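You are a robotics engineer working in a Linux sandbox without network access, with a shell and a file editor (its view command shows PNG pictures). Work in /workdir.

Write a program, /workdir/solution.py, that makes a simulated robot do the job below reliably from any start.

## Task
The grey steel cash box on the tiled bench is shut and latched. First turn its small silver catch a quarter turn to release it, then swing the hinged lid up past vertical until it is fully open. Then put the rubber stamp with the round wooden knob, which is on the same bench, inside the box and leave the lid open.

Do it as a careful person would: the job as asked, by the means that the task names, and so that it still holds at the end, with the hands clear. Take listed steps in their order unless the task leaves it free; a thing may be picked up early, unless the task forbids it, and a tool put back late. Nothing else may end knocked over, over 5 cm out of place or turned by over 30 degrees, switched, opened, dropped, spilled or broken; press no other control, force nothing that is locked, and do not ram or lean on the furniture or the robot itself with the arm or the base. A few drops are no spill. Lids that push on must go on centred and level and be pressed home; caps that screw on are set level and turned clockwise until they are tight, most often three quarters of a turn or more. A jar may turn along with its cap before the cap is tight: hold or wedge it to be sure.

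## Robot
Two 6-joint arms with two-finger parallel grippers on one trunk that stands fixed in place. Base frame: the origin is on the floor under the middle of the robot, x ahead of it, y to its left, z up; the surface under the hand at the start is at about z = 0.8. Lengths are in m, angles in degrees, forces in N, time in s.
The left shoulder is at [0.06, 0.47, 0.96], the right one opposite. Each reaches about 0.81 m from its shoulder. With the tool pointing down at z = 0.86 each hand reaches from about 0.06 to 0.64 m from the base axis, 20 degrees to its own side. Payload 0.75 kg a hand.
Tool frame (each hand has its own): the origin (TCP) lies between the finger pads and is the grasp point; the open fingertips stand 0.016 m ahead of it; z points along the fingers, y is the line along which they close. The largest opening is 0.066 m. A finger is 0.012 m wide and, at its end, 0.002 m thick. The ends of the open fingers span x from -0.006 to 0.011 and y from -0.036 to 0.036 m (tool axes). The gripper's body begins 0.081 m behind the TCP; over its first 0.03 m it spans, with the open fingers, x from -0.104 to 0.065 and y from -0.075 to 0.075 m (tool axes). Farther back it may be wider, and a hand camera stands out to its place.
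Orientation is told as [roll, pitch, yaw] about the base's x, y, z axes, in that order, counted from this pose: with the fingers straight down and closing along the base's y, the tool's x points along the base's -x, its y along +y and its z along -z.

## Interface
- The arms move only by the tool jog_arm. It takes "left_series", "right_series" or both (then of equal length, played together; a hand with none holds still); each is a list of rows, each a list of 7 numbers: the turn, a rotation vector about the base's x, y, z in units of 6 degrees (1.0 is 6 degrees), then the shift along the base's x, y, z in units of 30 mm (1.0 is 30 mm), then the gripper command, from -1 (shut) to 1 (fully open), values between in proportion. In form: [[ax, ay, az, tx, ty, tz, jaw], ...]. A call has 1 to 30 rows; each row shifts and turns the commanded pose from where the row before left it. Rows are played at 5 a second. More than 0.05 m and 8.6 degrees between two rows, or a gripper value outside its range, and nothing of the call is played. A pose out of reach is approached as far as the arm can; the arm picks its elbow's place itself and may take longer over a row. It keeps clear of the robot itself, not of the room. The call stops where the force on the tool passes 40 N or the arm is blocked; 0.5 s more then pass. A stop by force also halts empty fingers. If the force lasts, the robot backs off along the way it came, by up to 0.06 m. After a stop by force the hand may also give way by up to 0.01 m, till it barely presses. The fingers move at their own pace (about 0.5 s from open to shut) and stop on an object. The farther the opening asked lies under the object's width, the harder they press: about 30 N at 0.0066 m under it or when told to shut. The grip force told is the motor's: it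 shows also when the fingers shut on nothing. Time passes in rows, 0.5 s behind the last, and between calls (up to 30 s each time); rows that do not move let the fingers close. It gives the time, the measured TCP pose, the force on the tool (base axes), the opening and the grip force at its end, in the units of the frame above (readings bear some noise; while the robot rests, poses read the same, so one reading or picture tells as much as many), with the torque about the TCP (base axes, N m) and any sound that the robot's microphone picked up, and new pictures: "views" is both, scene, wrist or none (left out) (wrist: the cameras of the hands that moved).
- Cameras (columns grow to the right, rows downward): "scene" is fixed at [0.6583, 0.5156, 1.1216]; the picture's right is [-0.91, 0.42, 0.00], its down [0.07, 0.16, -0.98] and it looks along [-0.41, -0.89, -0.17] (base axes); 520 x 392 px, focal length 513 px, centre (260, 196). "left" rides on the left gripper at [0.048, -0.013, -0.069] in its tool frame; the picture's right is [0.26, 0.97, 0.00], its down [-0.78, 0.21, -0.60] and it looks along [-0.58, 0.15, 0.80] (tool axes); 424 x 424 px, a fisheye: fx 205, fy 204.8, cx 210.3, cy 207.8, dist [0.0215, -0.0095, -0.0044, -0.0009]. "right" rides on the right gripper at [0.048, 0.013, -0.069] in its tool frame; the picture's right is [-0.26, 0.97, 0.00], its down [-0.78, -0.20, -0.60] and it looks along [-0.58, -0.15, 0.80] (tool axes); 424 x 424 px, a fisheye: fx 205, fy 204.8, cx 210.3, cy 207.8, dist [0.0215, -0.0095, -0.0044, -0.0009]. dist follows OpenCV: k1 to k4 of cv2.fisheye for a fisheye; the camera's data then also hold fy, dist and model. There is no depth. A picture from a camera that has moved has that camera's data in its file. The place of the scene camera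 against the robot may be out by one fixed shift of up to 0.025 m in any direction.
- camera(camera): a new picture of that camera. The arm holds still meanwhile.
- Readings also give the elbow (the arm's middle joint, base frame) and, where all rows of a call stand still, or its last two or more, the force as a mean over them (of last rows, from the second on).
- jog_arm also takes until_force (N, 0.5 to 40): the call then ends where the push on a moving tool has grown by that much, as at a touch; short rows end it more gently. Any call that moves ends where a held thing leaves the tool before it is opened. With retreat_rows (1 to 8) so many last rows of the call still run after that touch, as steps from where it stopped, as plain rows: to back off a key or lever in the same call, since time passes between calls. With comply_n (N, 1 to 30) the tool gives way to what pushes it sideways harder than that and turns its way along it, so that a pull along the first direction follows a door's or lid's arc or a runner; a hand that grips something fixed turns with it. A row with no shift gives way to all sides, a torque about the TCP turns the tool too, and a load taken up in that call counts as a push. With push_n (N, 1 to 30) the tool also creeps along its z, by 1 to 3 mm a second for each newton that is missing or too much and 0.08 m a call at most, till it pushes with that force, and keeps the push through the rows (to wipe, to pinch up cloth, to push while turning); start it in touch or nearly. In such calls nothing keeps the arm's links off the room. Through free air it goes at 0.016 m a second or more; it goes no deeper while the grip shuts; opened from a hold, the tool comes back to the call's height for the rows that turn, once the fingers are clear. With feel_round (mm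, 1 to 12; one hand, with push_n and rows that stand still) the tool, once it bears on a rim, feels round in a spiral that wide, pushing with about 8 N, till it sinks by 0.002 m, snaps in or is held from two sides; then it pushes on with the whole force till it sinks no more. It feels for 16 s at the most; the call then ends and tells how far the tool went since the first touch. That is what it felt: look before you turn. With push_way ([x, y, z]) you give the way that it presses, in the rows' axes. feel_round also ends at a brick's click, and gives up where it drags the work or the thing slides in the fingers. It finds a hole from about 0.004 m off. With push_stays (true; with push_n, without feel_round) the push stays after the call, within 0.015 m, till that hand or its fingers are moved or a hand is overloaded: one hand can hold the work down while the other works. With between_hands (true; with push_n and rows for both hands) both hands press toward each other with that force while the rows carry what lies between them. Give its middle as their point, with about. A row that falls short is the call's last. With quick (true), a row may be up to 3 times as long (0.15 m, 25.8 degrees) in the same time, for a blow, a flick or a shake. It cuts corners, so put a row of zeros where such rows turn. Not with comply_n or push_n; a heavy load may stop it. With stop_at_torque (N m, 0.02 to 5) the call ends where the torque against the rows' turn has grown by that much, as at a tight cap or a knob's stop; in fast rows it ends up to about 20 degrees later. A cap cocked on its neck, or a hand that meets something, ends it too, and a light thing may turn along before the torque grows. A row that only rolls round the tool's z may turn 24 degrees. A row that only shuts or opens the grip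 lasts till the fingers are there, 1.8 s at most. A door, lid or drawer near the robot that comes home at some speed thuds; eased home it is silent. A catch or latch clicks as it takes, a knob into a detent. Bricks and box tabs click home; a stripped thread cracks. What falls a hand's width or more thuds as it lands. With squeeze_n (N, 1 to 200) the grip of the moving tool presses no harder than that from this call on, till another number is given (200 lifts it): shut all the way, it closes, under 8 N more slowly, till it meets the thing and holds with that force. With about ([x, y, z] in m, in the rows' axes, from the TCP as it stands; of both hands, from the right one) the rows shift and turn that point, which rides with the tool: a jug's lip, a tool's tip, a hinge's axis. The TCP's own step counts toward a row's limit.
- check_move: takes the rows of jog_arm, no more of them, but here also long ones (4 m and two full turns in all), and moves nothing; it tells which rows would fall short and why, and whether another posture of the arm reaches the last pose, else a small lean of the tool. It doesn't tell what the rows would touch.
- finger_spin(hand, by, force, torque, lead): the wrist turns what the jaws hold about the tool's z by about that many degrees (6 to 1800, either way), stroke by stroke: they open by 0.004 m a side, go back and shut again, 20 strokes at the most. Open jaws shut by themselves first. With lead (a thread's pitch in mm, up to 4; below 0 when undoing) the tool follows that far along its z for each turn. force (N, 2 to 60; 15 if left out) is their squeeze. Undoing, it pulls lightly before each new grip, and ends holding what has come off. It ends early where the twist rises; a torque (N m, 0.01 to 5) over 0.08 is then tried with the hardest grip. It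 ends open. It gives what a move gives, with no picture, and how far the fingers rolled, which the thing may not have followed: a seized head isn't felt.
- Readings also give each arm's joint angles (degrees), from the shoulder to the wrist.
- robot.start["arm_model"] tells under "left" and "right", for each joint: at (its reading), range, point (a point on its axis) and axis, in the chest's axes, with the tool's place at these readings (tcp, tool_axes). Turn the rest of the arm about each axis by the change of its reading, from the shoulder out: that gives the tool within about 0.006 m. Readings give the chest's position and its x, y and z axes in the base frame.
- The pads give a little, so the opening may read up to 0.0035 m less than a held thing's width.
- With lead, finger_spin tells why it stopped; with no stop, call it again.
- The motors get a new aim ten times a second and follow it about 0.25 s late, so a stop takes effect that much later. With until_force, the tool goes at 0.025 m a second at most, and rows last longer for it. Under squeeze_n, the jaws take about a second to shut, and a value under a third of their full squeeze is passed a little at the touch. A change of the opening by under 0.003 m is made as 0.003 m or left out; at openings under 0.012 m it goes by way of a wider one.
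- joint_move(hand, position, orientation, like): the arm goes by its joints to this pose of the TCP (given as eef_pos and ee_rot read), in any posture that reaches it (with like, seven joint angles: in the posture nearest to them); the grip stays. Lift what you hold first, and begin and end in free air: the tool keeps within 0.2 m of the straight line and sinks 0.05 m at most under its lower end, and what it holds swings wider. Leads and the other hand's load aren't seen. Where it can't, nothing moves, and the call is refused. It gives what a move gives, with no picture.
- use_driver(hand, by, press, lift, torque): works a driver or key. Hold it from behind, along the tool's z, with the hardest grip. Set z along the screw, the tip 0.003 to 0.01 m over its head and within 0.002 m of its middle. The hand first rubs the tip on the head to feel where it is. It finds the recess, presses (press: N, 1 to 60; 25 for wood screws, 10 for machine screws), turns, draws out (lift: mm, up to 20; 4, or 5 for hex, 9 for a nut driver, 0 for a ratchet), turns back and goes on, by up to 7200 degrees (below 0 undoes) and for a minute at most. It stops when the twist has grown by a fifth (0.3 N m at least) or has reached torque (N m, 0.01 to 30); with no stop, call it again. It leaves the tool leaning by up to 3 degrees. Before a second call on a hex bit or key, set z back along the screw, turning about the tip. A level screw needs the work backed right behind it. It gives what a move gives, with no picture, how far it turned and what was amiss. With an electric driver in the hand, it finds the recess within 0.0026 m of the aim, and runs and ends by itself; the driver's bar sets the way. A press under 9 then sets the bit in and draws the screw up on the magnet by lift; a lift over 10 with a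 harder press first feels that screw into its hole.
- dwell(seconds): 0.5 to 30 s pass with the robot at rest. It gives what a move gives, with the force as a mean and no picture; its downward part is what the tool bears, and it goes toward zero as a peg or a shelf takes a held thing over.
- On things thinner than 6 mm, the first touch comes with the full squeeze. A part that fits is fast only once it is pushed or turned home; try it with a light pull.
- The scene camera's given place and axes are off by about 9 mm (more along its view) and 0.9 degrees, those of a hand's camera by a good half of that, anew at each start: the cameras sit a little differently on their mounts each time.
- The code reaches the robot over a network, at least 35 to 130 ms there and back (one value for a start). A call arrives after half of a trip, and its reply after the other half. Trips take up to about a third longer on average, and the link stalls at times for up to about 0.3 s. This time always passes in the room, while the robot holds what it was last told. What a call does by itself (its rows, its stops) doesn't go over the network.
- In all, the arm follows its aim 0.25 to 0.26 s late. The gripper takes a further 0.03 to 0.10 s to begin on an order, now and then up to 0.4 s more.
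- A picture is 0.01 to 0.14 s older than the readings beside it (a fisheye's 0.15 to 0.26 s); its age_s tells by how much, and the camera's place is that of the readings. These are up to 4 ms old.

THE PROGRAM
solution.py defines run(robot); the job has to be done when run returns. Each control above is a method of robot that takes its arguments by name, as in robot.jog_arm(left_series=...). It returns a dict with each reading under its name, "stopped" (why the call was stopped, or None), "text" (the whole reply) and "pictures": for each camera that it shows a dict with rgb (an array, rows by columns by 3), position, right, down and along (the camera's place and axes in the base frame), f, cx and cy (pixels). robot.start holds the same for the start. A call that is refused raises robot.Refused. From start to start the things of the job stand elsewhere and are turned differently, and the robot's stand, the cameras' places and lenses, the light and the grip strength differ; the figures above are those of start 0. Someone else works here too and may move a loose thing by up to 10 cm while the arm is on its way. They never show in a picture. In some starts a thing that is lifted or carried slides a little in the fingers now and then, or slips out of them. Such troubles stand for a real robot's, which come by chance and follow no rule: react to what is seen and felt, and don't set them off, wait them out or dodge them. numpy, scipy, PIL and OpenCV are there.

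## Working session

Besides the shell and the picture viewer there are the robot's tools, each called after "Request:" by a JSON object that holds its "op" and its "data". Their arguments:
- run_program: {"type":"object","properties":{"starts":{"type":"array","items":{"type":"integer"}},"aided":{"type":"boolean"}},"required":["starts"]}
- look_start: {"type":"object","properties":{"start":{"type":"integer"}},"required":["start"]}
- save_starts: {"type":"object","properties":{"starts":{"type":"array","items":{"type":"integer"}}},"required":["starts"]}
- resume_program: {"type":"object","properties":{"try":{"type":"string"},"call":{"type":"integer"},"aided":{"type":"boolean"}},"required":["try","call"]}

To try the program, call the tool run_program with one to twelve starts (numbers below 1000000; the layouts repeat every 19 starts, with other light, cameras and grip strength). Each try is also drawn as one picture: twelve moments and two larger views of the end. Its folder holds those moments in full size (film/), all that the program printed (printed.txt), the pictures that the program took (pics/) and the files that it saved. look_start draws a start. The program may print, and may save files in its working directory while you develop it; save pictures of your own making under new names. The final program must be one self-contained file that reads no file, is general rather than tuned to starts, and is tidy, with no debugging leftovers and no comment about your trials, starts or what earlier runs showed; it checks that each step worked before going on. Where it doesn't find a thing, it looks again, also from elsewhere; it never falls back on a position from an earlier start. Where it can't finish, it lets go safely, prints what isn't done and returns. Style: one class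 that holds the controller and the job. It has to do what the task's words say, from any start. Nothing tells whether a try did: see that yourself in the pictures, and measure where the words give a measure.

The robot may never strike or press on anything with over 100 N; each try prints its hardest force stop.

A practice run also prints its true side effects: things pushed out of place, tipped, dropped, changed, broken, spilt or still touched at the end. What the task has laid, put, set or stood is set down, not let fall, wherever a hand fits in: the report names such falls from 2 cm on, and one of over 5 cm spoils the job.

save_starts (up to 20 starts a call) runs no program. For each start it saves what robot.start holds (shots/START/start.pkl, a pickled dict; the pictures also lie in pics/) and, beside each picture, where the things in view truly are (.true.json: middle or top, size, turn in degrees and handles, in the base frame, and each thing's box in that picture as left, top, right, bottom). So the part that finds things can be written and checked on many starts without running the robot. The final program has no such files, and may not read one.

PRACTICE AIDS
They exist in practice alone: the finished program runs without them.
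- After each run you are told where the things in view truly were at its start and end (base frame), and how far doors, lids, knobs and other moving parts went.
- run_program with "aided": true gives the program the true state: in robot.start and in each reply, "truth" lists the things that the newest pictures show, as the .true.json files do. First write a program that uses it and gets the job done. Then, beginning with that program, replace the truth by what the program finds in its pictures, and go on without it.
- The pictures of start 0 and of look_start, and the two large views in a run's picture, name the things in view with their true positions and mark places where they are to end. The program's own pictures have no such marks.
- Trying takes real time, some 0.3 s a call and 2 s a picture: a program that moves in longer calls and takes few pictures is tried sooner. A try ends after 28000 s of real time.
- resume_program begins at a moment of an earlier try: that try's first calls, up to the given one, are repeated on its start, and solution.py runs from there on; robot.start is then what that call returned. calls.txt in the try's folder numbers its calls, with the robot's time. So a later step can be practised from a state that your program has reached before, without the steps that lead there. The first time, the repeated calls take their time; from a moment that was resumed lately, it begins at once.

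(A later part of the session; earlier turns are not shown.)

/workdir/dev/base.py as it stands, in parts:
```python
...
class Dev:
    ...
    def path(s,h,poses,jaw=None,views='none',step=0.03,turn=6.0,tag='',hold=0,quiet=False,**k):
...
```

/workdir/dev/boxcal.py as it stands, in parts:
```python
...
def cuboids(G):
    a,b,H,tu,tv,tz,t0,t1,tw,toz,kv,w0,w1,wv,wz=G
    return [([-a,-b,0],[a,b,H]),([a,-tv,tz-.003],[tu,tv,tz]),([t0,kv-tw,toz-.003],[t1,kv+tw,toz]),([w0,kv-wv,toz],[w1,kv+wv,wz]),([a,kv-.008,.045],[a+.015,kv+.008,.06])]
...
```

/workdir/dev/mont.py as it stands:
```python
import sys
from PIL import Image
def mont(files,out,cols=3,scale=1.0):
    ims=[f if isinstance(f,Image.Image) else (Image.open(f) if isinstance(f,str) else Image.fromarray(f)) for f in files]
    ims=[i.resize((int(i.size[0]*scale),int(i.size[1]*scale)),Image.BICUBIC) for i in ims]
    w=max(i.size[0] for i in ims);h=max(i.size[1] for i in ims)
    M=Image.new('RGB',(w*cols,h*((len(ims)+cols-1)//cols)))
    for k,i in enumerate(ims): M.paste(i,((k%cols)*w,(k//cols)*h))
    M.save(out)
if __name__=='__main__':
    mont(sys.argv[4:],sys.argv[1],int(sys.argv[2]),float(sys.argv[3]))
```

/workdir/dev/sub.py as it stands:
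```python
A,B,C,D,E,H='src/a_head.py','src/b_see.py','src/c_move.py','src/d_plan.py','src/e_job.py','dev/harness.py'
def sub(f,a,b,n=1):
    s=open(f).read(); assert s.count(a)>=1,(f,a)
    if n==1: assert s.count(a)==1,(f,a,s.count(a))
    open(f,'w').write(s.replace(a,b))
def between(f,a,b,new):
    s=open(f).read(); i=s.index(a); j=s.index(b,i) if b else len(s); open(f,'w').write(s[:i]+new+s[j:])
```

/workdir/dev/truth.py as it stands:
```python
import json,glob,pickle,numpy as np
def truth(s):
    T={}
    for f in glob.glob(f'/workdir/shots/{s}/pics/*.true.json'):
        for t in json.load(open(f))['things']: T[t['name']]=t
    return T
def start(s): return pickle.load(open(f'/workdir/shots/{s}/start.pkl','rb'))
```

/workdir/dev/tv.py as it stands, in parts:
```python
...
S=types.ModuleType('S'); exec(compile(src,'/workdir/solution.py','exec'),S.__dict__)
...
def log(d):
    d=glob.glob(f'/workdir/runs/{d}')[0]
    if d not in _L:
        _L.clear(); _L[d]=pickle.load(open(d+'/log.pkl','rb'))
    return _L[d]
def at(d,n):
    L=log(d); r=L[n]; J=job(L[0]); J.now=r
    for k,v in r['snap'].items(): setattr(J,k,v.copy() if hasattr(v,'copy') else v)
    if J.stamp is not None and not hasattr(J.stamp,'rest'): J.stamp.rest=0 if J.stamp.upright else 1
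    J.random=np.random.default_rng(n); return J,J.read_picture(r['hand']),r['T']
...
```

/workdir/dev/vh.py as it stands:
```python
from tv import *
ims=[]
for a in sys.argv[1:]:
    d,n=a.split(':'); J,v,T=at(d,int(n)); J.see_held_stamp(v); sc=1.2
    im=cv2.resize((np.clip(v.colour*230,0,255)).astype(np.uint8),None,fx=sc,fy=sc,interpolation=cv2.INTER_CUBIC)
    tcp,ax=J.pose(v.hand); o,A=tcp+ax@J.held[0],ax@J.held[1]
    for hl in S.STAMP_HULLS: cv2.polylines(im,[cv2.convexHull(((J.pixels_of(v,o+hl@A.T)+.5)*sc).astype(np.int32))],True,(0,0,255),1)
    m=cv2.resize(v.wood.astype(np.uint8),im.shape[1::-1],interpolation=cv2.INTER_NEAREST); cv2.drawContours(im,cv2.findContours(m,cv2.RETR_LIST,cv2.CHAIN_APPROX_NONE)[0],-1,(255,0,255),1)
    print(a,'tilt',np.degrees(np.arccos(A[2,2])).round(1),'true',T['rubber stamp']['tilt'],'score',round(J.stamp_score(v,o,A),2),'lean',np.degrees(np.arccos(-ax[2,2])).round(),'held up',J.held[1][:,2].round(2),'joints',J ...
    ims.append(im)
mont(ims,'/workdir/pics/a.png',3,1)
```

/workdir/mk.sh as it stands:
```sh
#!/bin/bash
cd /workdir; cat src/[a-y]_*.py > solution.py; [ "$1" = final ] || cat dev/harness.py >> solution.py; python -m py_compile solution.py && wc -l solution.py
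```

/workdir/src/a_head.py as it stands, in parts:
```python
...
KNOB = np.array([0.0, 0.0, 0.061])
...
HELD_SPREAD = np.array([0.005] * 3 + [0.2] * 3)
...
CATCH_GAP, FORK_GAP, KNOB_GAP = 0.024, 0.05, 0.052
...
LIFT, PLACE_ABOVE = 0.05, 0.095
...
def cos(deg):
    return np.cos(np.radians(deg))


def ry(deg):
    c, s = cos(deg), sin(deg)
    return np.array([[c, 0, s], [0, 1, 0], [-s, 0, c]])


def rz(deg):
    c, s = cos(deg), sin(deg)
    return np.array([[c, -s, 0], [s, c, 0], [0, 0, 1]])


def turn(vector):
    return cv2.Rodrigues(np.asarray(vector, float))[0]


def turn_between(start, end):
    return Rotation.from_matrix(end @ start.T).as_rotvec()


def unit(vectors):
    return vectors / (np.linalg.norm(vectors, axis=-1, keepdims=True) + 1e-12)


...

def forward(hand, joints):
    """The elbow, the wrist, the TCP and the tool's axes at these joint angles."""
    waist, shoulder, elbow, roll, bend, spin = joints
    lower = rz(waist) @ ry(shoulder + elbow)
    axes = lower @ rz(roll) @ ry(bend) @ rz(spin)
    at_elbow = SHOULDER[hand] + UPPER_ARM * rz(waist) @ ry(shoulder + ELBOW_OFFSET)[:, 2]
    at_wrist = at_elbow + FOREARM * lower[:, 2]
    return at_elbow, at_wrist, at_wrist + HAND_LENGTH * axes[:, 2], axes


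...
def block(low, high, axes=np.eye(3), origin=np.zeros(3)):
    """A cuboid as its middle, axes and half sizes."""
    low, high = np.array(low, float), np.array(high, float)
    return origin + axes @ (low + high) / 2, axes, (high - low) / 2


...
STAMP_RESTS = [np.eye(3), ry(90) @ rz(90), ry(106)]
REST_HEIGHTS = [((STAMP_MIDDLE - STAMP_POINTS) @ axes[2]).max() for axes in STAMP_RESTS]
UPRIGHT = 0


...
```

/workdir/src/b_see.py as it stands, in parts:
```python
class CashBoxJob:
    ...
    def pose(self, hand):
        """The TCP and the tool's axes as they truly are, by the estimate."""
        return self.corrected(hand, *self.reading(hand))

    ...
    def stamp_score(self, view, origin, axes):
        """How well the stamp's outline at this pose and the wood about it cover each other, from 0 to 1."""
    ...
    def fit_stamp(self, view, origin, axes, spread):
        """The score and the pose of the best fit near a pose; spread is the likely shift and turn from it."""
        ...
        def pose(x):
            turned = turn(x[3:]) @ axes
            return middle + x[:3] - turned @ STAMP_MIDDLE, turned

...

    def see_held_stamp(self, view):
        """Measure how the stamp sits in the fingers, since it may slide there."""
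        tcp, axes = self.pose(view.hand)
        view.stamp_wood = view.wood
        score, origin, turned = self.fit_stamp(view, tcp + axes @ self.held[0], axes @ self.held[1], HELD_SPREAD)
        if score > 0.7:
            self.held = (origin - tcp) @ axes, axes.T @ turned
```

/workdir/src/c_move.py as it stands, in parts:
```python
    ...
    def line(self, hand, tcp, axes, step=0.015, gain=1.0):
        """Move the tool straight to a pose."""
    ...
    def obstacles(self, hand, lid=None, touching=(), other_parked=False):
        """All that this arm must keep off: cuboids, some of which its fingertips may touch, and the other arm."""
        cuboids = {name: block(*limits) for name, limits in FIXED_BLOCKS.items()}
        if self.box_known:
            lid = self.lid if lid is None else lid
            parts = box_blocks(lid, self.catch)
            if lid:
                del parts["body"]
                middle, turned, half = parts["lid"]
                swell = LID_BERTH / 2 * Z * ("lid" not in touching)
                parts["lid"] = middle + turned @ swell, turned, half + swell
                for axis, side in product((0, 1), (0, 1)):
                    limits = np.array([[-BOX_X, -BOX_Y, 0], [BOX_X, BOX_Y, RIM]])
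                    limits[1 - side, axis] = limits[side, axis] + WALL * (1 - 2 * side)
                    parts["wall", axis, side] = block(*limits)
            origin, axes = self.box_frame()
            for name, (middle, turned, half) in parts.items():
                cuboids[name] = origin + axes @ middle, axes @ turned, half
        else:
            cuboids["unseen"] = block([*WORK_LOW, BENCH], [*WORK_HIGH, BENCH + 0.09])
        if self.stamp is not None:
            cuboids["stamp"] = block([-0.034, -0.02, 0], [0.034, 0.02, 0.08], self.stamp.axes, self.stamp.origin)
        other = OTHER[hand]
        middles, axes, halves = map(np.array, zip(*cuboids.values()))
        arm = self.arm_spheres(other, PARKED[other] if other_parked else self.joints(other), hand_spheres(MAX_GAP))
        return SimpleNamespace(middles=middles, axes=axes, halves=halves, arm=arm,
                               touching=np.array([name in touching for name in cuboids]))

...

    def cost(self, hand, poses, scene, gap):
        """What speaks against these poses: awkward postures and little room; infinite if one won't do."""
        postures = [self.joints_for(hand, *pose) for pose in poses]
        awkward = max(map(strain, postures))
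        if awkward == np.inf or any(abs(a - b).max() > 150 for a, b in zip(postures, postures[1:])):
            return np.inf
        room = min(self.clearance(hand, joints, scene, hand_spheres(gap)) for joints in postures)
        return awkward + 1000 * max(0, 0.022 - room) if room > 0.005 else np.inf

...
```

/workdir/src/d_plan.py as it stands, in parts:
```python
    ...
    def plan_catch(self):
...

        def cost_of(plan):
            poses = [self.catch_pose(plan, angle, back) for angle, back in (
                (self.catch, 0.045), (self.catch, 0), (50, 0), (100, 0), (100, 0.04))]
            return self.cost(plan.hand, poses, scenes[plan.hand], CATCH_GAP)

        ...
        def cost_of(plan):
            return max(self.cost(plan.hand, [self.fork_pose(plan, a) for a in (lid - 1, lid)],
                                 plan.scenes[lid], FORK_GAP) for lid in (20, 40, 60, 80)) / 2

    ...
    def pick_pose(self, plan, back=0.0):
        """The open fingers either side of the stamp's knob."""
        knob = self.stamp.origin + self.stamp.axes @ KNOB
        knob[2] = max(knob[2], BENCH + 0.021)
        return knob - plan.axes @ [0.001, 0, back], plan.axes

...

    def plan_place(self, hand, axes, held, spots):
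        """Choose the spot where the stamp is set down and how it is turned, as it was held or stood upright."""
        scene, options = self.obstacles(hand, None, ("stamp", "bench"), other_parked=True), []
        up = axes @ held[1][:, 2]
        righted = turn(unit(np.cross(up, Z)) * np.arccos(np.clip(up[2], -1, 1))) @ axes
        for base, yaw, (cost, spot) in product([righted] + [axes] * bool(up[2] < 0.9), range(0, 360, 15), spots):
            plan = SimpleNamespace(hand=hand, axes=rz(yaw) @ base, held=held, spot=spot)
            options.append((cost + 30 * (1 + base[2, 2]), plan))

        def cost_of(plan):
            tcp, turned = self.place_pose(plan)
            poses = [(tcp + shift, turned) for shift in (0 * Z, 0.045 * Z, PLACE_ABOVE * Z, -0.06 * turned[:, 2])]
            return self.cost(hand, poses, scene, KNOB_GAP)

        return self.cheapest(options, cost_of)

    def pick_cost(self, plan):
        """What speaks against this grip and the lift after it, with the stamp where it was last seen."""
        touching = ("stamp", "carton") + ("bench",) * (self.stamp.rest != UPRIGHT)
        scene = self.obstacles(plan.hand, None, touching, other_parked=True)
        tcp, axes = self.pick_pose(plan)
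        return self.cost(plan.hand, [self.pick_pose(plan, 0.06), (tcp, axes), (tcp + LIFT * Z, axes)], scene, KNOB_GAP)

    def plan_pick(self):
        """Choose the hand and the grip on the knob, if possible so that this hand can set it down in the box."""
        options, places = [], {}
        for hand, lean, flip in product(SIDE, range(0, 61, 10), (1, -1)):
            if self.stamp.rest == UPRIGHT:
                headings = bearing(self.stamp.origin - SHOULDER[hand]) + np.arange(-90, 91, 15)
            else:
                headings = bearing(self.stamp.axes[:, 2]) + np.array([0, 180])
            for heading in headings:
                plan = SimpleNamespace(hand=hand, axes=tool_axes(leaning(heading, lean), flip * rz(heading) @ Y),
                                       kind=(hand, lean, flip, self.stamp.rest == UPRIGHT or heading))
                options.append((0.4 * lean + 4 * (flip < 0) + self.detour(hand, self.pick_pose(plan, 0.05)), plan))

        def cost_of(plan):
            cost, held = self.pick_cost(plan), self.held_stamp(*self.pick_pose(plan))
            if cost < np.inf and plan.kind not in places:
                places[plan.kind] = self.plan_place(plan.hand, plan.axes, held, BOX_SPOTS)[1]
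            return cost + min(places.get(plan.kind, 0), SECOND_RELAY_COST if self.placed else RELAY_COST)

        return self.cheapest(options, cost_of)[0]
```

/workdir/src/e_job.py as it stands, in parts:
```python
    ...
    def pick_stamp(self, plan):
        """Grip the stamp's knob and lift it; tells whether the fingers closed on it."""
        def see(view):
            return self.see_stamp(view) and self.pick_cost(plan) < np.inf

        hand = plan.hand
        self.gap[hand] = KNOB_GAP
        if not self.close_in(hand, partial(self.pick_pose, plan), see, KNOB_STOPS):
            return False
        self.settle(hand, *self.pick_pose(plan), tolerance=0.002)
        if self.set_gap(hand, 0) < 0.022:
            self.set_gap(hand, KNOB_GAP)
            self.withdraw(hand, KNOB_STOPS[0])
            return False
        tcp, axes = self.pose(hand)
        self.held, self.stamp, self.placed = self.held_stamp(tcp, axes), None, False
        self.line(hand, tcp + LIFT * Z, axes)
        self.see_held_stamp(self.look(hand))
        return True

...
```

```bash
cd /workdir && cp -r src dev/src_before_026 && python - <<'EOF'
import sys; sys.path.insert(0,'dev')
from sub import *
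sub(C,'''            cuboids["stamp"] = block([-0.034, -0.02, 0], [0.034, 0.02, 0.08], self.stamp.axes, self.stamp.origin)
''','''            height = 0.02 if "stamp" in touching else 0.08
            cuboids["stamp"] = block([-0.034, -0.02, 0], [0.034, 0.02, height], self.stamp.axes, self.stamp.origin)
''')
sub(C,'''    def cost(self, hand, poses, scene, gap):''','''    def cost(self, hand, poses, scene, gap, least_room=0.005):''')
sub(C,'''if room > 0.005 else np.inf''','''if room > least_room else np.inf''')
sub(A,'''UPRIGHT = 0
''','''STAMP_UPS = np.array([Z] + [rz(yaw) @ axes[2] for axes in STAMP_RESTS[1:] for yaw in (0, 180)])
UPRIGHT = 0
''')
between(D,'''    def plan_place(self''','''        def cost_of(plan):
            tcp, turned''','''    def plan_place(self, hand, axes, held, spots):
        """Choose the spot where the stamp is set down, the side that it rests on and how it is turned."""
        scene, options = self.obstacles(hand, None, ("stamp", "bench"), other_parked=True), []
        for up in STAMP_UPS @ (axes @ held[1]).T:
            level = turn(unit(np.cross(up, Z)) * np.arccos(np.clip(up[2], -1, 1))) @ axes
            if level[2, 2] < -cos(65):
                options += [(cost + 30 * (1 + level[2, 2]) + 40 * (1 - up[2]),
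                             SimpleNamespace(hand=hand, axes=rz(yaw) @ level, held=held, spot=spot))
                            for yaw, (cost, spot) in product(range(0, 360, 15), spots)]

''')
between(D,'''    def pick_cost(self''','''    def plan_pick(self''','''    def pick_cost(self, plan, **limit):
        """What speaks against this grip and the lift after it, with the stamp where it was last seen."""
        touching = ("stamp", "carton") + ("bench",) * (self.stamp.rest != UPRIGHT)
        scene = self.obstacles(plan.hand, None, touching, other_parked=True)
        grip = self.pick_pose(plan)
        return self.cost(plan.hand, [self.pick_pose(plan, 0.06), grip, lifted(*grip)], scene, KNOB_GAP, **limit)

''')
sub(E,'''self.pick_cost(plan) < np.inf''','''self.pick_cost(plan, least_room=0.002) < np.inf''')
sub(E,'''        self.line(hand, tcp + LIFT * Z, axes)
''','''        self.line(hand, *lifted(tcp, axes))
''')
sub(A,'''def forward(hand, joints):''','''def lifted(tcp, axes):
    """The pose in which a gripped thing is off the bench: up, and a little back where the fingers lean."""
    return tcp + LIFT * (Z - 0.4 * axes[:, 2] * [1, 1, 0]), axes


def forward(hand, joints):''')
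s=open(B).read(); i=s.index('    def see_held_stamp')
s=s[:i]+'''    def see_held_stamp(self, view):
        """Measure how the stamp sits in the fingers, since it may slide there or swing about its knob."""
        tcp, axes = self.pose(view.hand)
        view.stamp_wood = view.wood
        knob, fits = tcp + axes @ (self.held[0] + self.held[1] @ KNOB), []
        for swing in range(-120, 121, 20):
            turned = axes @ ry(swing) @ self.held[1]
            score, *pose = self.fit_stamp(view, knob - turned @ KNOB, turned, HELD_SPREAD)
            fits.append((score - 0.04 * bool(swing), *pose))
        score, origin, turned = max(fits, key=lambda fit: fit[0])
        if score > 0.65:
            self.held = (origin - tcp) @ axes, axes.T @ turned
'''
open(B,'w').write(s)
EOF
grep -n "plan_place" -A22 src/d_plan.py | sed -n 1,30p; awk 'length>120' src/*.py
cat > dev/t22.py <<'EOF'
from tv import *
import re, multiprocessing as mp
def one(d):
    d=d.split('/')[-1]; out=[]
    for m in re.finditer(r'# (\d+) held',open(f'/workdir/runs/{d}/out.txt').read()):
        try: J,v,T=at(d,int(m[1]))
        except Exception as e: continue
        if J.held is None: continue
        h0=J.held; t=time.time(); J.see_held_stamp(v); t=time.time()-t
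        tcp,ax=J.pose(v.hand); o,A=tcp+ax@J.held[0],ax@J.held[1]
        out.append((d,int(m[1]),round(float(np.degrees(np.arccos(A[2,2]))),1),T.get('rubber stamp',{}).get('tilt'),round(J.stamp_score(v,o,A),2),round(float(np.degrees(np.linalg.norm(S.turn_between(h0[1],J.held[1]))))),round(t,1),round(v.gap,3)))
    return out
if __name__=='__main__':
    ds=[d for p in sys.argv[1:] for d in sorted(glob.glob(f'/workdir/runs/{p}_start*')) if glob.glob(d+'/log.pkl')]
    R=sum(mp.Pool(2).map(one,ds,1),[])
    R2=[r for r in R if r[3] is not None]
    print(len(R),len(R2),'err pct',np.percentile([abs(r[2]-r[3]) for r in R2],[50,90,100]),'score',np.percentile([r[4] for r in R],[0,10,50]),'t',np.percentile([r[6] for r in R],[50,100]))
    for r in R:
        if r[5]>9 or r[4]<.75 or (r[3] is not None and abs(r[2]-r[3])>7): print(*r)
EOF
python dev/t22.py 025 024 023 022 021 020 019 018
```

```text
99:    def plan_place(self, hand, axes, held, spots):
100-        """Choose the spot where the stamp is set down, the side that it rests on and how it is turned."""
101-        scene, options = self.obstacles(hand, None, ("stamp", "bench"), other_parked=True), []
102-        for up in STAMP_UPS @ (axes @ held[1]).T:
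103-            level = turn(unit(np.cross(up, Z)) * np.arccos(np.clip(up[2], -1, 1))) @ axes
104-            if level[2, 2] < -cos(65):
105-                options += [(cost + 30 * (1 + level[2, 2]) + 40 * (1 - up[2]),
106-                             SimpleNamespace(hand=hand, axes=rz(yaw) @ level, held=held, spot=spot))
107-                            for yaw, (cost, spot) in product(range(0, 360, 15), spots)]
108-
109-        def cost_of(plan):
110-            tcp, turned = self.place_pose(plan)
111-            poses = [(tcp + shift, turned) for shift in (0 * Z, 0.045 * Z, PLACE_ABOVE * Z, -0.06 * turned[:, 2])]
112-            return self.cost(hand, poses, scene, KNOB_GAP)
113-
114-        return self.cheapest(options, cost_of)
115-
116-    def pick_cost(self, plan, **limit):
117-        """What speaks against this grip and the lift after it, with the stamp where it was last seen."""
118-        touching = ("stamp", "carton") + ("bench",) * (self.stamp.rest != UPRIGHT)
119-        scene = self.obstacles(plan.hand, None, touching, other_parked=True)
120-        grip = self.pick_pose(plan)
121-        return self.cost(plan.hand, [self.pick_pose(plan, 0.06), grip, lifted(*grip)], scene, KNOB_GAP, **limit)
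--
139:                places[plan.kind] = self.plan_place(plan.hand, plan.axes, held, BOX_SPOTS)[1]
140-            return cost + min(places.get(plan.kind, 0), SECOND_RELAY_COST if self.placed else RELAY_COST)
141-
142-        return self.cheapest(options, cost_of)[0]
119 79 err pct [ 1.2   3.34 12.2 ] score [0.52 0.76 0.93] t [0.5 0.6]
025_start34 27 75.4 74 0.96 74 0.5 0.029
025_start34 28 75.1 77 0.96 75 0.5 0.029
024_start108 22 0.5 None 0.56 0 0.5 0.028
022_start30 24 3.4 1 0.73 3 0.5 0.027
021_start21 22 3.2 1 0.71 3 0.5 0.027
021_start22 24 0.9 1 0.73 3 0.5 0.028
021_start22 38 100.8 91 0.87 21 0.5 0.03
021_start22 39 76.8 89 0.82 4 0.5 0.03
021_start32 23 1.1 2 0.53 0 0.4 0.028
020_start13 22 1.4 1 0.52 0 0.5 0.028
020_start21 22 3.7 1 0.72 2 0.5 0.026
020_start23 26 2.6 3 0.68 4 0.5 0.028
020_start24 28 0.9 1 0.63 0 0.5 0.028
020_start32 22 0.6 1 0.54 0 0.5 0.028
```

```bash
cd /workdir && python dev/vh.py 024_start108:22 021_start32:23 020_start13:22 020_start24:28 021_start22:38 025_start34:27
```

```text
Traceback (most recent call last):
  File "/workdir/dev/vh.py", line 9, in <module>
    print(a,'tilt',np.degrees(np.arccos(A[2,2])).round(1),'true',T['rubber stamp']['tilt'],'score',round(J.stamp_score(v,o,A),2),'lean',np.degrees(np.arccos(-ax[2,2])).round(),'held up',J.held[1][:,2].round(2),'joints',J.joints(v.hand).round())
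                                                                 ~^^^^^^^^^^^^^^^^
KeyError: 'rubber stamp'
```

View /workdir/pics/a.png

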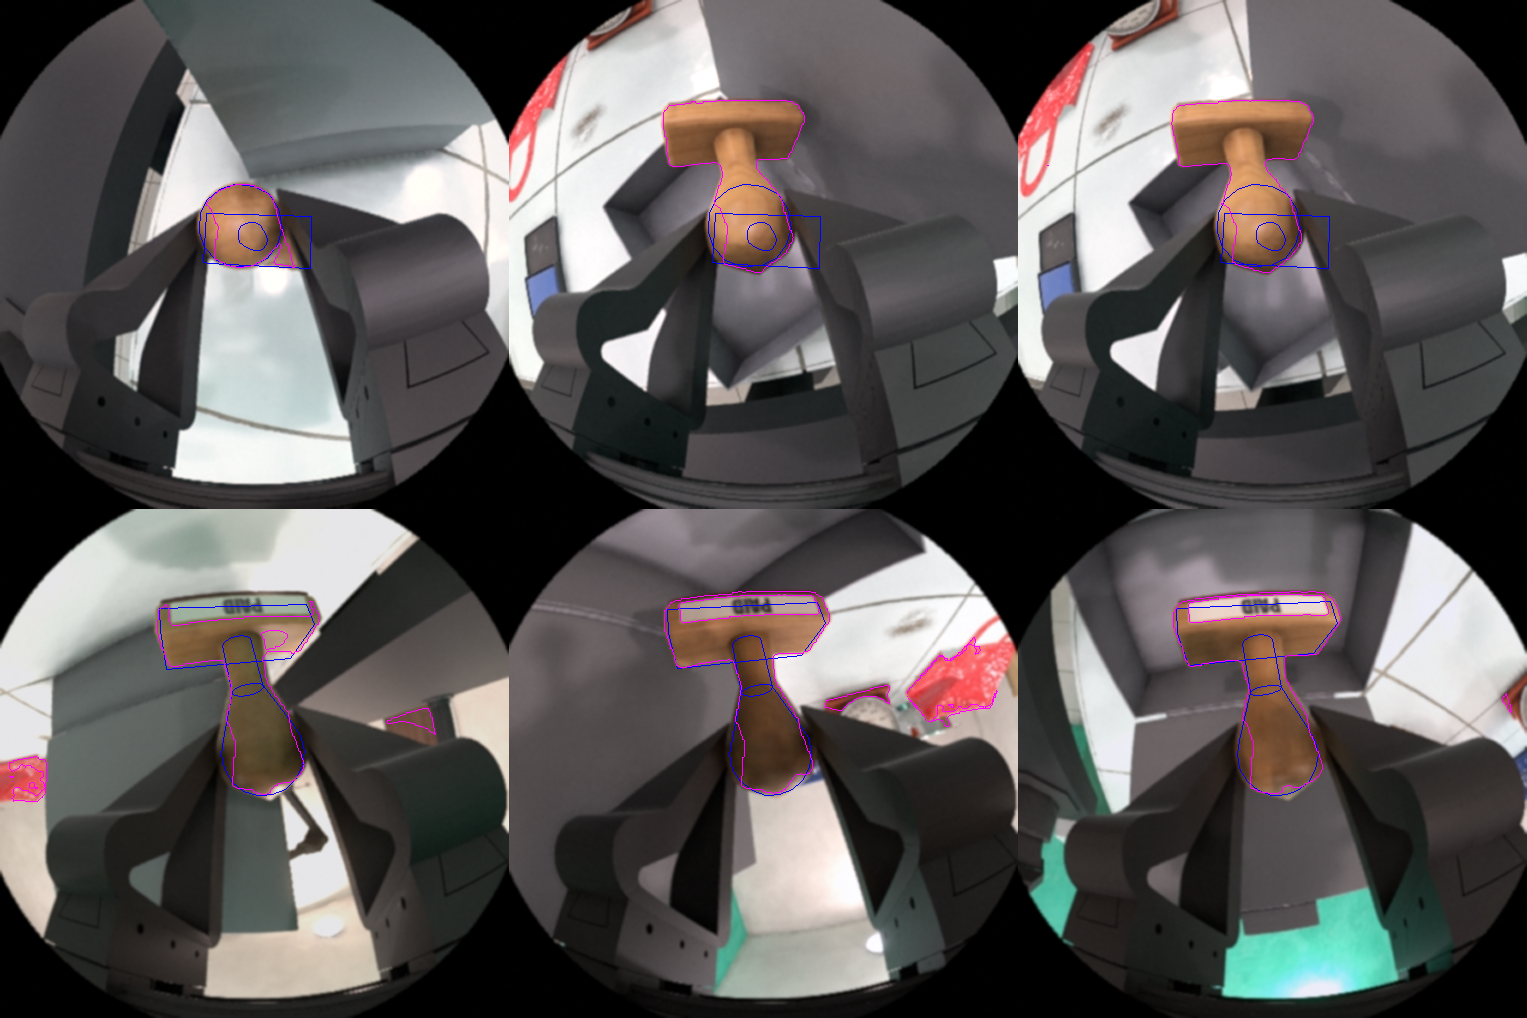

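```bash
cd /workdir && sed -i "s/T\['rubber stamp'\]\['tilt'\]/T.get('rubber stamp',{}).get('tilt')/" dev/vh.py && python dev/vh.py 024_start108:22 021_start32:23 020_start13:22 020_start24:28 021_start22:38 025_start34:27
```

```text
024_start108:22 tilt 0.5 true None score 0.56 lean 20.0 held up [-0.35  0.   -0.94] joints [ 26.  37.  66. -10.  59.  21.]
021_start32:23 tilt 1.1 true 2 score 0.53 lean 20.0 held up [-0.35  0.01 -0.94] joints [26. 37. 66. -9. 60. 21.]
020_start13:22 tilt 1.4 true 1 score 0.52 lean 20.0 held up [-0.36  0.01 -0.93] joints [26. 37. 65. -9. 60. 21.]
020_start24:28 tilt 0.9 true 1 score 0.63 lean 20.0 held up [-0.33 -0.01 -0.94] joints [-69.  41.  59.  14.  65. -38.]
021_start22:38 tilt 100.8 true 91 score 0.87 lean 0.0 held up [-0.98 -0.07  0.18] joints [-47.  39.  56.   0.  82. 134.]
025_start34:27 tilt 75.4 true 74 score 0.96 lean 43.0 held up [-0.54  0.06 -0.84] joints [ 69.  16.  99. -49.  61. -88.]
```

View /workdir/pics/a.png

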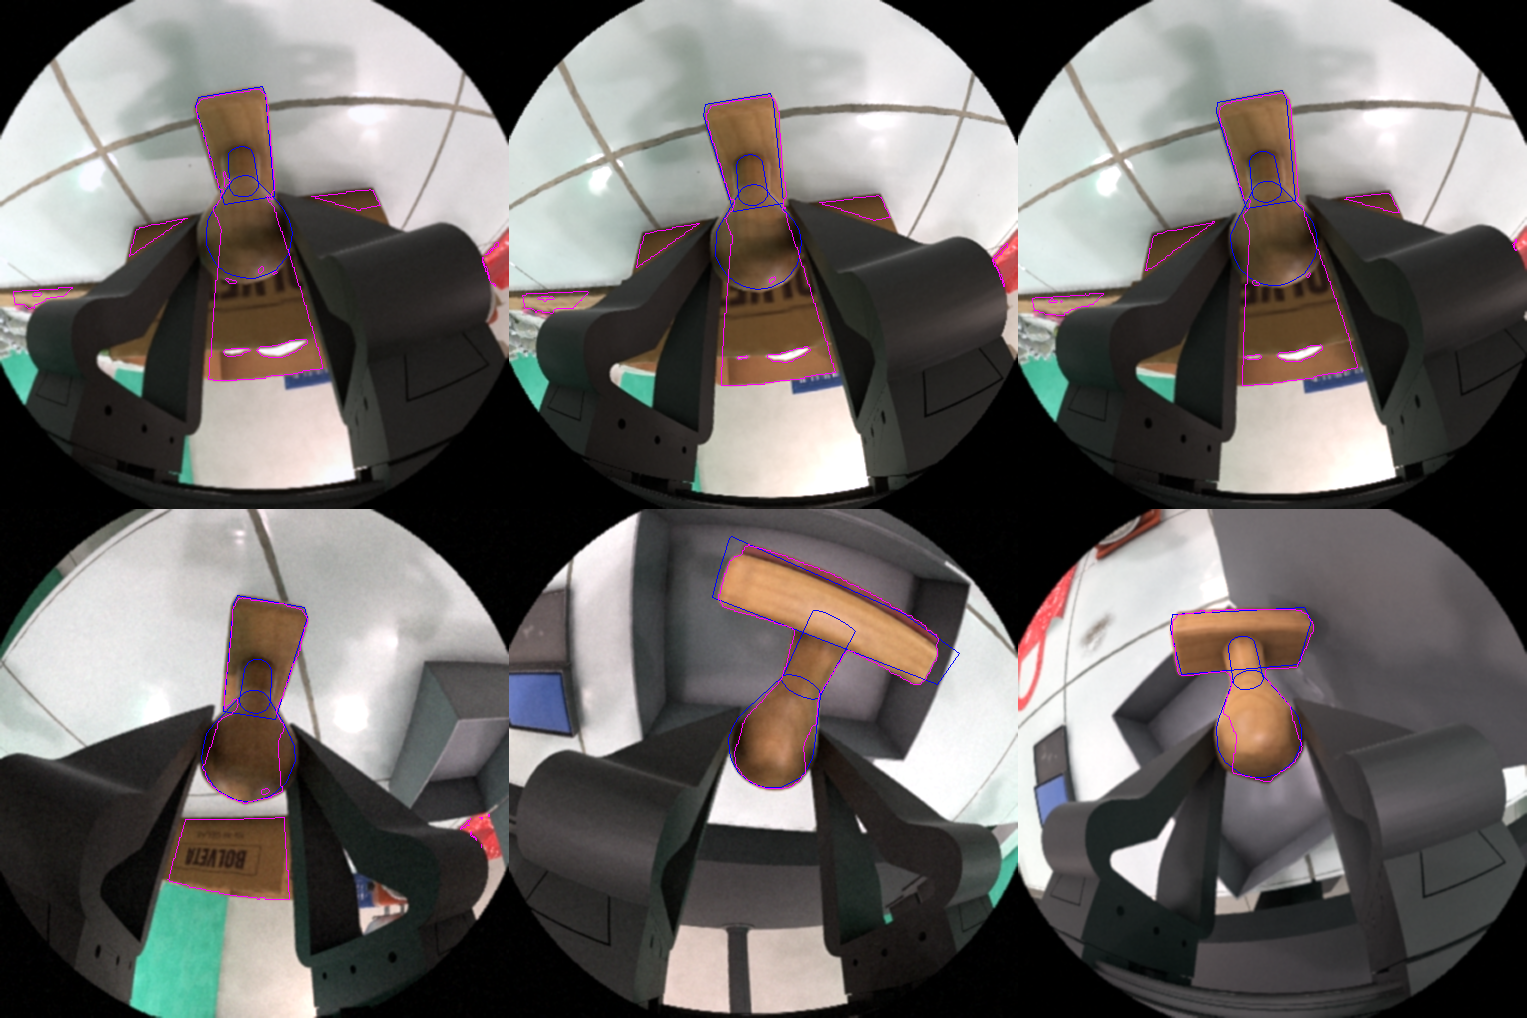

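```bash
cd /workdir && cat > dev/t23.py <<'EOF'
from tv import *
import re
for a in '024_start108:22 021_start32:23 020_start13:22 020_start24:28 022_start30:24 021_start21:22 021_start22:24 020_start23:26'.split():
    d,n=a.split(':'); J,v,T=at(d,int(n)); tcp,axes=J.pose(v.hand); v.stamp_wood=v.wood
    knob=tcp+axes@(J.held[0]+J.held[1]@S.KNOB); out=[]
    for sw in range(-120,121,20):
        t=axes@S.ry(sw)@J.held[1]; sc,o,A=J.fit_stamp(v,knob-t@S.KNOB,t,S.HELD_SPREAD); out.append('%d:%.2f'%(np.degrees(np.arccos(A[2,2])),sc))
    print(a,*out)
EOF
python dev/t23.py; time python dev/mc.py 0 190
```

```text
024_start108:22 110:0.47 103:0.50 84:0.45 62:0.45 43:0.43 9:0.50 1:0.56 11:0.47 28:0.40 52:0.33 72:0.31 113:0.46 105:0.52
021_start32:23 110:0.47 100:0.50 81:0.44 57:0.44 43:0.43 12:0.49 1:0.54 13:0.47 30:0.40 70:0.32 81:0.31 105:0.50 110:0.53
020_start13:22 109:0.48 100:0.50 82:0.44 58:0.43 43:0.43 9:0.48 1:0.54 13:0.47 31:0.39 70:0.32 82:0.30 111:0.49 106:0.54
020_start24:28 114:0.47 101:0.52 84:0.43 52:0.44 46:0.51 20:0.56 2:0.63 8:0.54 31:0.42 60:0.34 74:0.32 113:0.42 111:0.45
022_start30:24 108:0.30 89:0.43 83:0.53 72:0.43 33:0.46 7:0.66 3:0.73 5:0.60 43:0.43 54:0.39 74:0.26 108:0.23 121:0.27
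021_start21:22 99:0.45 91:0.57 79:0.53 70:0.41 30:0.43 4:0.63 3:0.70 2:0.61 25:0.44 56:0.40 58:0.32 97:0.32 125:0.36
021_start22:24 105:0.46 86:0.58 80:0.56 59:0.44 21:0.50 5:0.63 0:0.72 10:0.61 26:0.52 61:0.45 63:0.38 91:0.45 119:0.33
020_start23:26 102:0.47 85:0.59 78:0.54 60:0.41 22:0.48 6:0.60 2:0.68 8:0.63 26:0.52 59:0.45 62:0.38 91:0.47 116:0.36
Counter({('C L P', ''): 161, ('C L P P', ''): 29})
zmax [0.974  0.987  1.0274 1.164 ]
real	4m50.749s
user	9m35.833s
sys	0m0.170s
```

```bash
cd /workdir && ./mk.sh && cat dev/summ.py && python -c "import ast;ast.parse(open('solution.py').read())"
```

```text
1490 solution.py
import sys,glob,re
for d in sorted(sum([glob.glob(f'/workdir/runs/{a}*') for a in sys.argv[1:]],[]),key=lambda d:(d.split('/')[-1][:3],int(d.split('start')[1]))):
    try: L=open(d+'/out.txt').read().split('\n')
    except Exception: continue
    seq=[]
    for l in L:
        w=l.split()
        if not w: continue
        if not l.startswith(' ') and w[0] in('turn_catch','open_lid','pick_stamp','set_down','find_box','find_stamp','let_go'): seq.append({'turn_catch':'C','open_lid':'L','pick_stamp':'P','set_down':'S','find_box':'fb','find_stamp':'fs','let_go':'LETGO'}[w[0]])
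        elif l.startswith(' -> ') and 'hand' in l: seq[-1]+='('+l.split("'hand': '")[1][0]+')'
        elif 'see_box False' in l: seq.append('!b'+w[1])
        elif 'see_stamp False' in l: seq.append('!s'+w[1])
        elif 'lid_follows' in l: seq.append('aj'+('' if w[3]=='True' else '!')+w[4])
        elif ' measure ' in l: seq.append(f'm{w[3][0]}{w[4]}/{w[-1]}')
        elif 'stopped' in l: seq.append('STOP@'+w[0])
        elif 'Error' in l: seq.append(l[:80])
    last=[l for l in L if "c/l" in l][-1]
    print(d.split('/')[-1],last.split()[0],' '.join(seq),'|',last[last.index('c/l')+4:].strip()[:90])
```

Request:
{"op": "run_program", "data": {"starts": [110,34,53,0,2,3,4,18], "aided": true}}

```text
start 110: the program ran to its end; ended at 262 s after 127 calls; force stops 0; side effects: none; picture: runs/026_start110/film.png
truly, at the start (base frame, m): cash box catch middle [0.27, -0.032, 0.873], turned to -0.0 degrees (shut 0.0, open 90.0); cash box lid middle [0.359, -0.073, 0.865], turned to -0.0 degrees (shut 0.0, open 100.0); rubber stamp middle [0.33, -0.235, 0.839], turned 5.0 degrees; cash box middle [0.357, -0.069, 0.834], turned 115.0 degrees; ink pad middle [0.41, 0.25, 0.808], turned -90.0 degrees
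truly, at the end (base frame, m): cash box catch middle [0.275, -0.02, 0.873], turned to 90.0 degrees (shut 0.0, open 90.0); cash box lid middle [0.398, -0.157, 0.94], turned to 100.0 degrees (shut 0.0, open 100.0); rubber stamp middle [0.353, -0.101, 0.841], turned -96.0 degrees; cash box middle [0.358, -0.068, 0.834], turned 114.0 degrees; ink pad middle [0.41, 0.25, 0.808], turned -90.0 degrees
truly, parts that move: cash box catch turns from 0 (shut) to 90 (open) degrees: -0 at the start, -0 to 90 on the way, 90 at the end; cash box lid turns from 0 (shut) to 100 (open) degrees: -0 at the start, -0 to 100 on the way, 100 at the end; scale needle turns from -60 (shut) to 410 (open) degrees: -0 at the start, -0 to -0 on the way, -0 at the end

start 34: the program ran to its end; ended at 248 s after 120 calls; force stops 0; side effects: none; picture: runs/026_start34/film.png
truly, at the start (base frame, m): cash box catch middle [0.27, -0.032, 0.873], turned to -0.0 degrees (shut 0.0, open 90.0); cash box lid middle [0.359, -0.073, 0.865], turned to -0.0 degrees (shut 0.0, open 100.0); rubber stamp middle [0.33, -0.235, 0.839], turned 5.0 degrees; cash box middle [0.357, -0.069, 0.834], turned 115.0 degrees; ink pad middle [0.41, 0.25, 0.808], turned -90.0 degrees
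truly, at the end (base frame, m): cash box catch middle [0.363, -0.047, 0.873], turned to 90.0 degrees (shut 0.0, open 90.0); cash box lid middle [0.487, -0.183, 0.94], turned to 100.0 degrees (shut 0.0, open 100.0); rubber stamp middle [0.452, -0.096, 0.841], turned -53.0 degrees; cash box middle [0.446, -0.094, 0.834], turned 114.0 degrees; ink pad middle [0.41, 0.25, 0.808], turned -90.0 degrees
truly, parts that move: cash box catch turns from 0 (shut) to 90 (open) degrees: -0 at the start, -0 to 90 on the way, 90 at the end; cash box lid turns from 0 (shut) to 100 (open) degrees: -0 at the start, -0 to 100 on the way, 100 at the end; scale needle turns from -60 (shut) to 410 (open) degrees: -0 at the start, -0 to -0 on the way, -0 at the end

start 53: the program ran to its end; ended at 234 s after 110 calls; force stops 0; side effects: none; picture: runs/026_start53/film.png
truly, at the start (base frame, m): cash box catch middle [0.27, -0.032, 0.873], turned to -0.0 degrees (shut 0.0, open 90.0); cash box lid middle [0.359, -0.073, 0.865], turned to -0.0 degrees (shut 0.0, open 100.0); rubber stamp middle [0.33, -0.235, 0.839], turned 5.0 degrees; cash box middle [0.357, -0.069, 0.834], turned 114.0 degrees; ink pad middle [0.41, 0.25, 0.808], turned -90.0 degrees
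truly, at the end (base frame, m): cash box catch middle [0.273, -0.02, 0.873], turned to 90.0 degrees (shut 0.0, open 90.0); cash box lid middle [0.396, -0.157, 0.94], turned to 100.0 degrees (shut 0.0, open 100.0); rubber stamp middle [0.351, -0.102, 0.841], turned -98.0 degrees; cash box middle [0.356, -0.068, 0.834], turned 114.0 degrees; ink pad middle [0.41, 0.25, 0.808], turned -90.0 degrees
truly, parts that move: cash box catch turns from 0 (shut) to 90 (open) degrees: -0 at the start, -0 to 90 on the way, 90 at the end; cash box lid turns from 0 (shut) to 100 (open) degrees: -0 at the start, -0 to 100 on the way, 100 at the end

start 0: the program ran to its end; ended at 201 s after 96 calls; force stops 1, the hardest at 40 N; side effects: none; picture: runs/026_start0/film.png
truly, at the start (base frame, m): cash box catch middle [0.388, -0.03, 0.873], turned to -0.0 degrees (shut 0.0, open 90.0); cash box lid middle [0.479, 0.007, 0.865], turned to -0.0 degrees (shut 0.0, open 100.0); rubber stamp middle [0.407, -0.314, 0.839], turned 43.0 degrees; cash box middle [0.475, 0.008, 0.834], turned 161.0 degrees; ink pad middle [0.46, 0.25, 0.808], turned -90.0 degrees
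truly, at the end (base frame, m): cash box catch middle [0.385, -0.021, 0.873], turned to 90.0 degrees (shut 0.0, open 90.0); cash box lid middle [0.57, -0.019, 0.94], turned to 100.0 degrees (shut 0.0, open 100.0); rubber stamp middle [0.471, -0.014, 0.841], turned 73.0 degrees; cash box middle [0.476, 0.009, 0.834], turned 163.0 degrees; ink pad middle [0.46, 0.25, 0.808], turned -90.0 degrees
truly, parts that move: cash box catch turns from 0 (shut) to 90 (open) degrees: -0 at the start, -0 to 90 on the way, 90 at the end; cash box lid turns from 0 (shut) to 100 (open) degrees: -0 at the start, -0 to 100 on the way, 100 at the end; dial scale cradle slides from -2 (shut) to 16 (open) mm: -0 at the start, -0 to -0 on the way, -0 at the end; zero screw turns from -150 (shut) to 150 (open) degrees: 0 at the start, 0 to 0 on the way, 0 at the end

start 2: the program ran to its end; ended at 219 s after 97 calls; force stops 0; side effects: none; picture: runs/026_start2/film.png
truly, at the start (base frame, m): cash box catch middle [0.45, -0.066, 0.873], turned to -0.0 degrees (shut 0.0, open 90.0); cash box lid middle [0.468, 0.029, 0.865], turned to -0.0 degrees (shut 0.0, open 100.0); rubber stamp middle [0.419, -0.227, 0.839], turned -154.0 degrees; cash box middle [0.465, 0.027, 0.834], turned -142.0 degrees; ink pad middle [0.46, 0.3, 0.808], turned -90.0 degrees
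truly, at the end (base frame, m): cash box catch middle [0.442, -0.066, 0.873], turned to 90.0 degrees (shut 0.0, open 90.0); cash box lid middle [0.532, 0.095, 0.94], turned to 100.0 degrees (shut 0.0, open 100.0); rubber stamp middle [0.443, 0.016, 0.841], turned -94.0 degrees; cash box middle [0.46, 0.028, 0.834], turned -137.0 degrees; ink pad middle [0.46, 0.3, 0.808], turned -90.0 degrees
truly, parts that move: cash box catch turns from 0 (shut) to 90 (open) degrees: -0 at the start, -0 to 90 on the way, 90 at the end; cash box lid turns from 0 (shut) to 100 (open) degrees: -0 at the start, -0 to 100 on the way, 100 at the end; dial scale cradle slides from -2 (shut) to 16 (open) mm: -0 at the start, -0 to -0 on the way, -0 at the end; zero screw turns from -150 (shut) to 150 (open) degrees: 0 at the start, 0 to 0 on the way, 0 at the end

start 3: the program ran to its end; ended at 219 s after 101 calls; force stops 0; side effects: none; picture: runs/026_start3/film.png
truly, at the start (base frame, m): cash box catch middle [0.456, 0.0, 0.873], turned to -0.0 degrees (shut 0.0, open 90.0); cash box lid middle [0.526, 0.068, 0.865], turned to -0.0 degrees (shut 0.0, open 100.0); rubber stamp middle [0.385, -0.108, 0.839], turned -39.0 degrees; cash box middle [0.523, 0.068, 0.834], turned -177.0 degrees; ink pad middle [0.41, 0.3, 0.808], turned -90.0 degrees
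truly, at the end (base frame, m): cash box catch middle [0.448, 0.009, 0.873], turned to 90.0 degrees (shut 0.0, open 90.0); cash box lid middle [0.616, 0.084, 0.94], turned to 100.0 degrees (shut 0.0, open 100.0); rubber stamp middle [0.528, 0.072, 0.841], turned -22.0 degrees; cash box middle [0.519, 0.073, 0.834], turned -174.0 degrees; ink pad middle [0.41, 0.3, 0.808], turned -90.0 degrees
truly, parts that move: cash box catch turns from 0 (shut) to 90 (open) degrees: -0 at the start, -0 to 90 on the way, 90 at the end; cash box lid turns from 0 (shut) to 100 (open) degrees: -0 at the start, -0 to 100 on the way, 100 at the end; scale needle turns from -60 (shut) to 410 (open) degrees: -0 at the start, -0 to -0 on the way, -0 at the end; dial scale cradle slides from -2 (shut) to 16 (open) mm: -0 at the start, -0 to -0 on the way, -0 at the end; zero screw turns from -150 (shut) to 150 (open) degrees: 0 at the start, 0 to 0 on the way, 0 at the end

start 4: the program ran to its end; ended at 200 s after 103 calls; force stops 0; side effects: none; picture: runs/026_start4/film.png
truly, at the start (base frame, m): cash box catch middle [0.481, -0.005, 0.873], turned to -0.0 degrees (shut 0.0, open 90.0); cash box lid middle [0.434, 0.08, 0.865], turned to -0.0 degrees (shut 0.0, open 100.0); rubber stamp middle [0.405, -0.255, 0.839], turned -166.0 degrees; cash box middle [0.434, 0.077, 0.834], turned -102.0 degrees; ink pad middle [0.46, 0.35, 0.808], turned -90.0 degrees
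truly, at the end (base frame, m): cash box catch middle [0.472, -0.011, 0.873], turned to 90.0 degrees (shut 0.0, open 90.0); cash box lid middle [0.447, 0.172, 0.94], turned to 100.0 degrees (shut 0.0, open 100.0); rubber stamp middle [0.399, 0.063, 0.841], turned -94.0 degrees; cash box middle [0.43, 0.075, 0.834], turned -100.0 degrees; ink pad middle [0.46, 0.35, 0.808], turned -90.0 degrees
truly, parts that move: cash box catch turns from 0 (shut) to 90 (open) degrees: -0 at the start, -0 to 90 on the way, 90 at the end; cash box lid turns from 0 (shut) to 100 (open) degrees: -0 at the start, -0 to 100 on the way, 100 at the end

start 18: the program ran to its end; ended at 306 s after 132 calls; force stops 0; side effects: none; picture: runs/026_start18/film.png
truly, at the start (base frame, m): cash box catch middle [0.443, 0.013, 0.873], turned to -0.0 degrees (shut 0.0, open 90.0); cash box lid middle [0.504, 0.089, 0.865], turned to -0.0 degrees (shut 0.0, open 100.0); rubber stamp middle [0.312, -0.251, 0.839], turned -13.0 degrees; cash box middle [0.501, 0.088, 0.834], turned -170.0 degrees; ink pad middle [0.41, 0.3, 0.808], turned -90.0 degrees
truly, at the end (base frame, m): cash box catch middle [0.48, 0.032, 0.873], turned to 90.0 degrees (shut 0.0, open 90.0); cash box lid middle [0.643, 0.118, 0.94], turned to 100.0 degrees (shut 0.0, open 100.0); rubber stamp middle [0.55, 0.101, 0.841], turned -13.0 degrees; cash box middle [0.547, 0.101, 0.834], turned -170.0 degrees; ink pad middle [0.41, 0.3, 0.808], turned -90.0 degrees
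truly, parts that move: cash box catch turns from 0 (shut) to 90 (open) degrees: -0 at the start, -0 to 90 on the way, 90 at the end; cash box lid turns from 0 (shut) to 100 (open) degrees: -0 at the start, -0 to 100 on the way, 100 at the end; zero screw turns from -150 (shut) to 150 (open) degrees: 0 at the start, 0 to 0 on the way, 0 at the end; dial scale cradle slides from -2 (shut) to 16 (open) mm: -0 at the start, -0 to -0 on the way, -0 at the end; scale needle turns from -60 (shut) to 410 (open) degrees: -0 at the start, -0 to -0 on the way, -0 at the end
```

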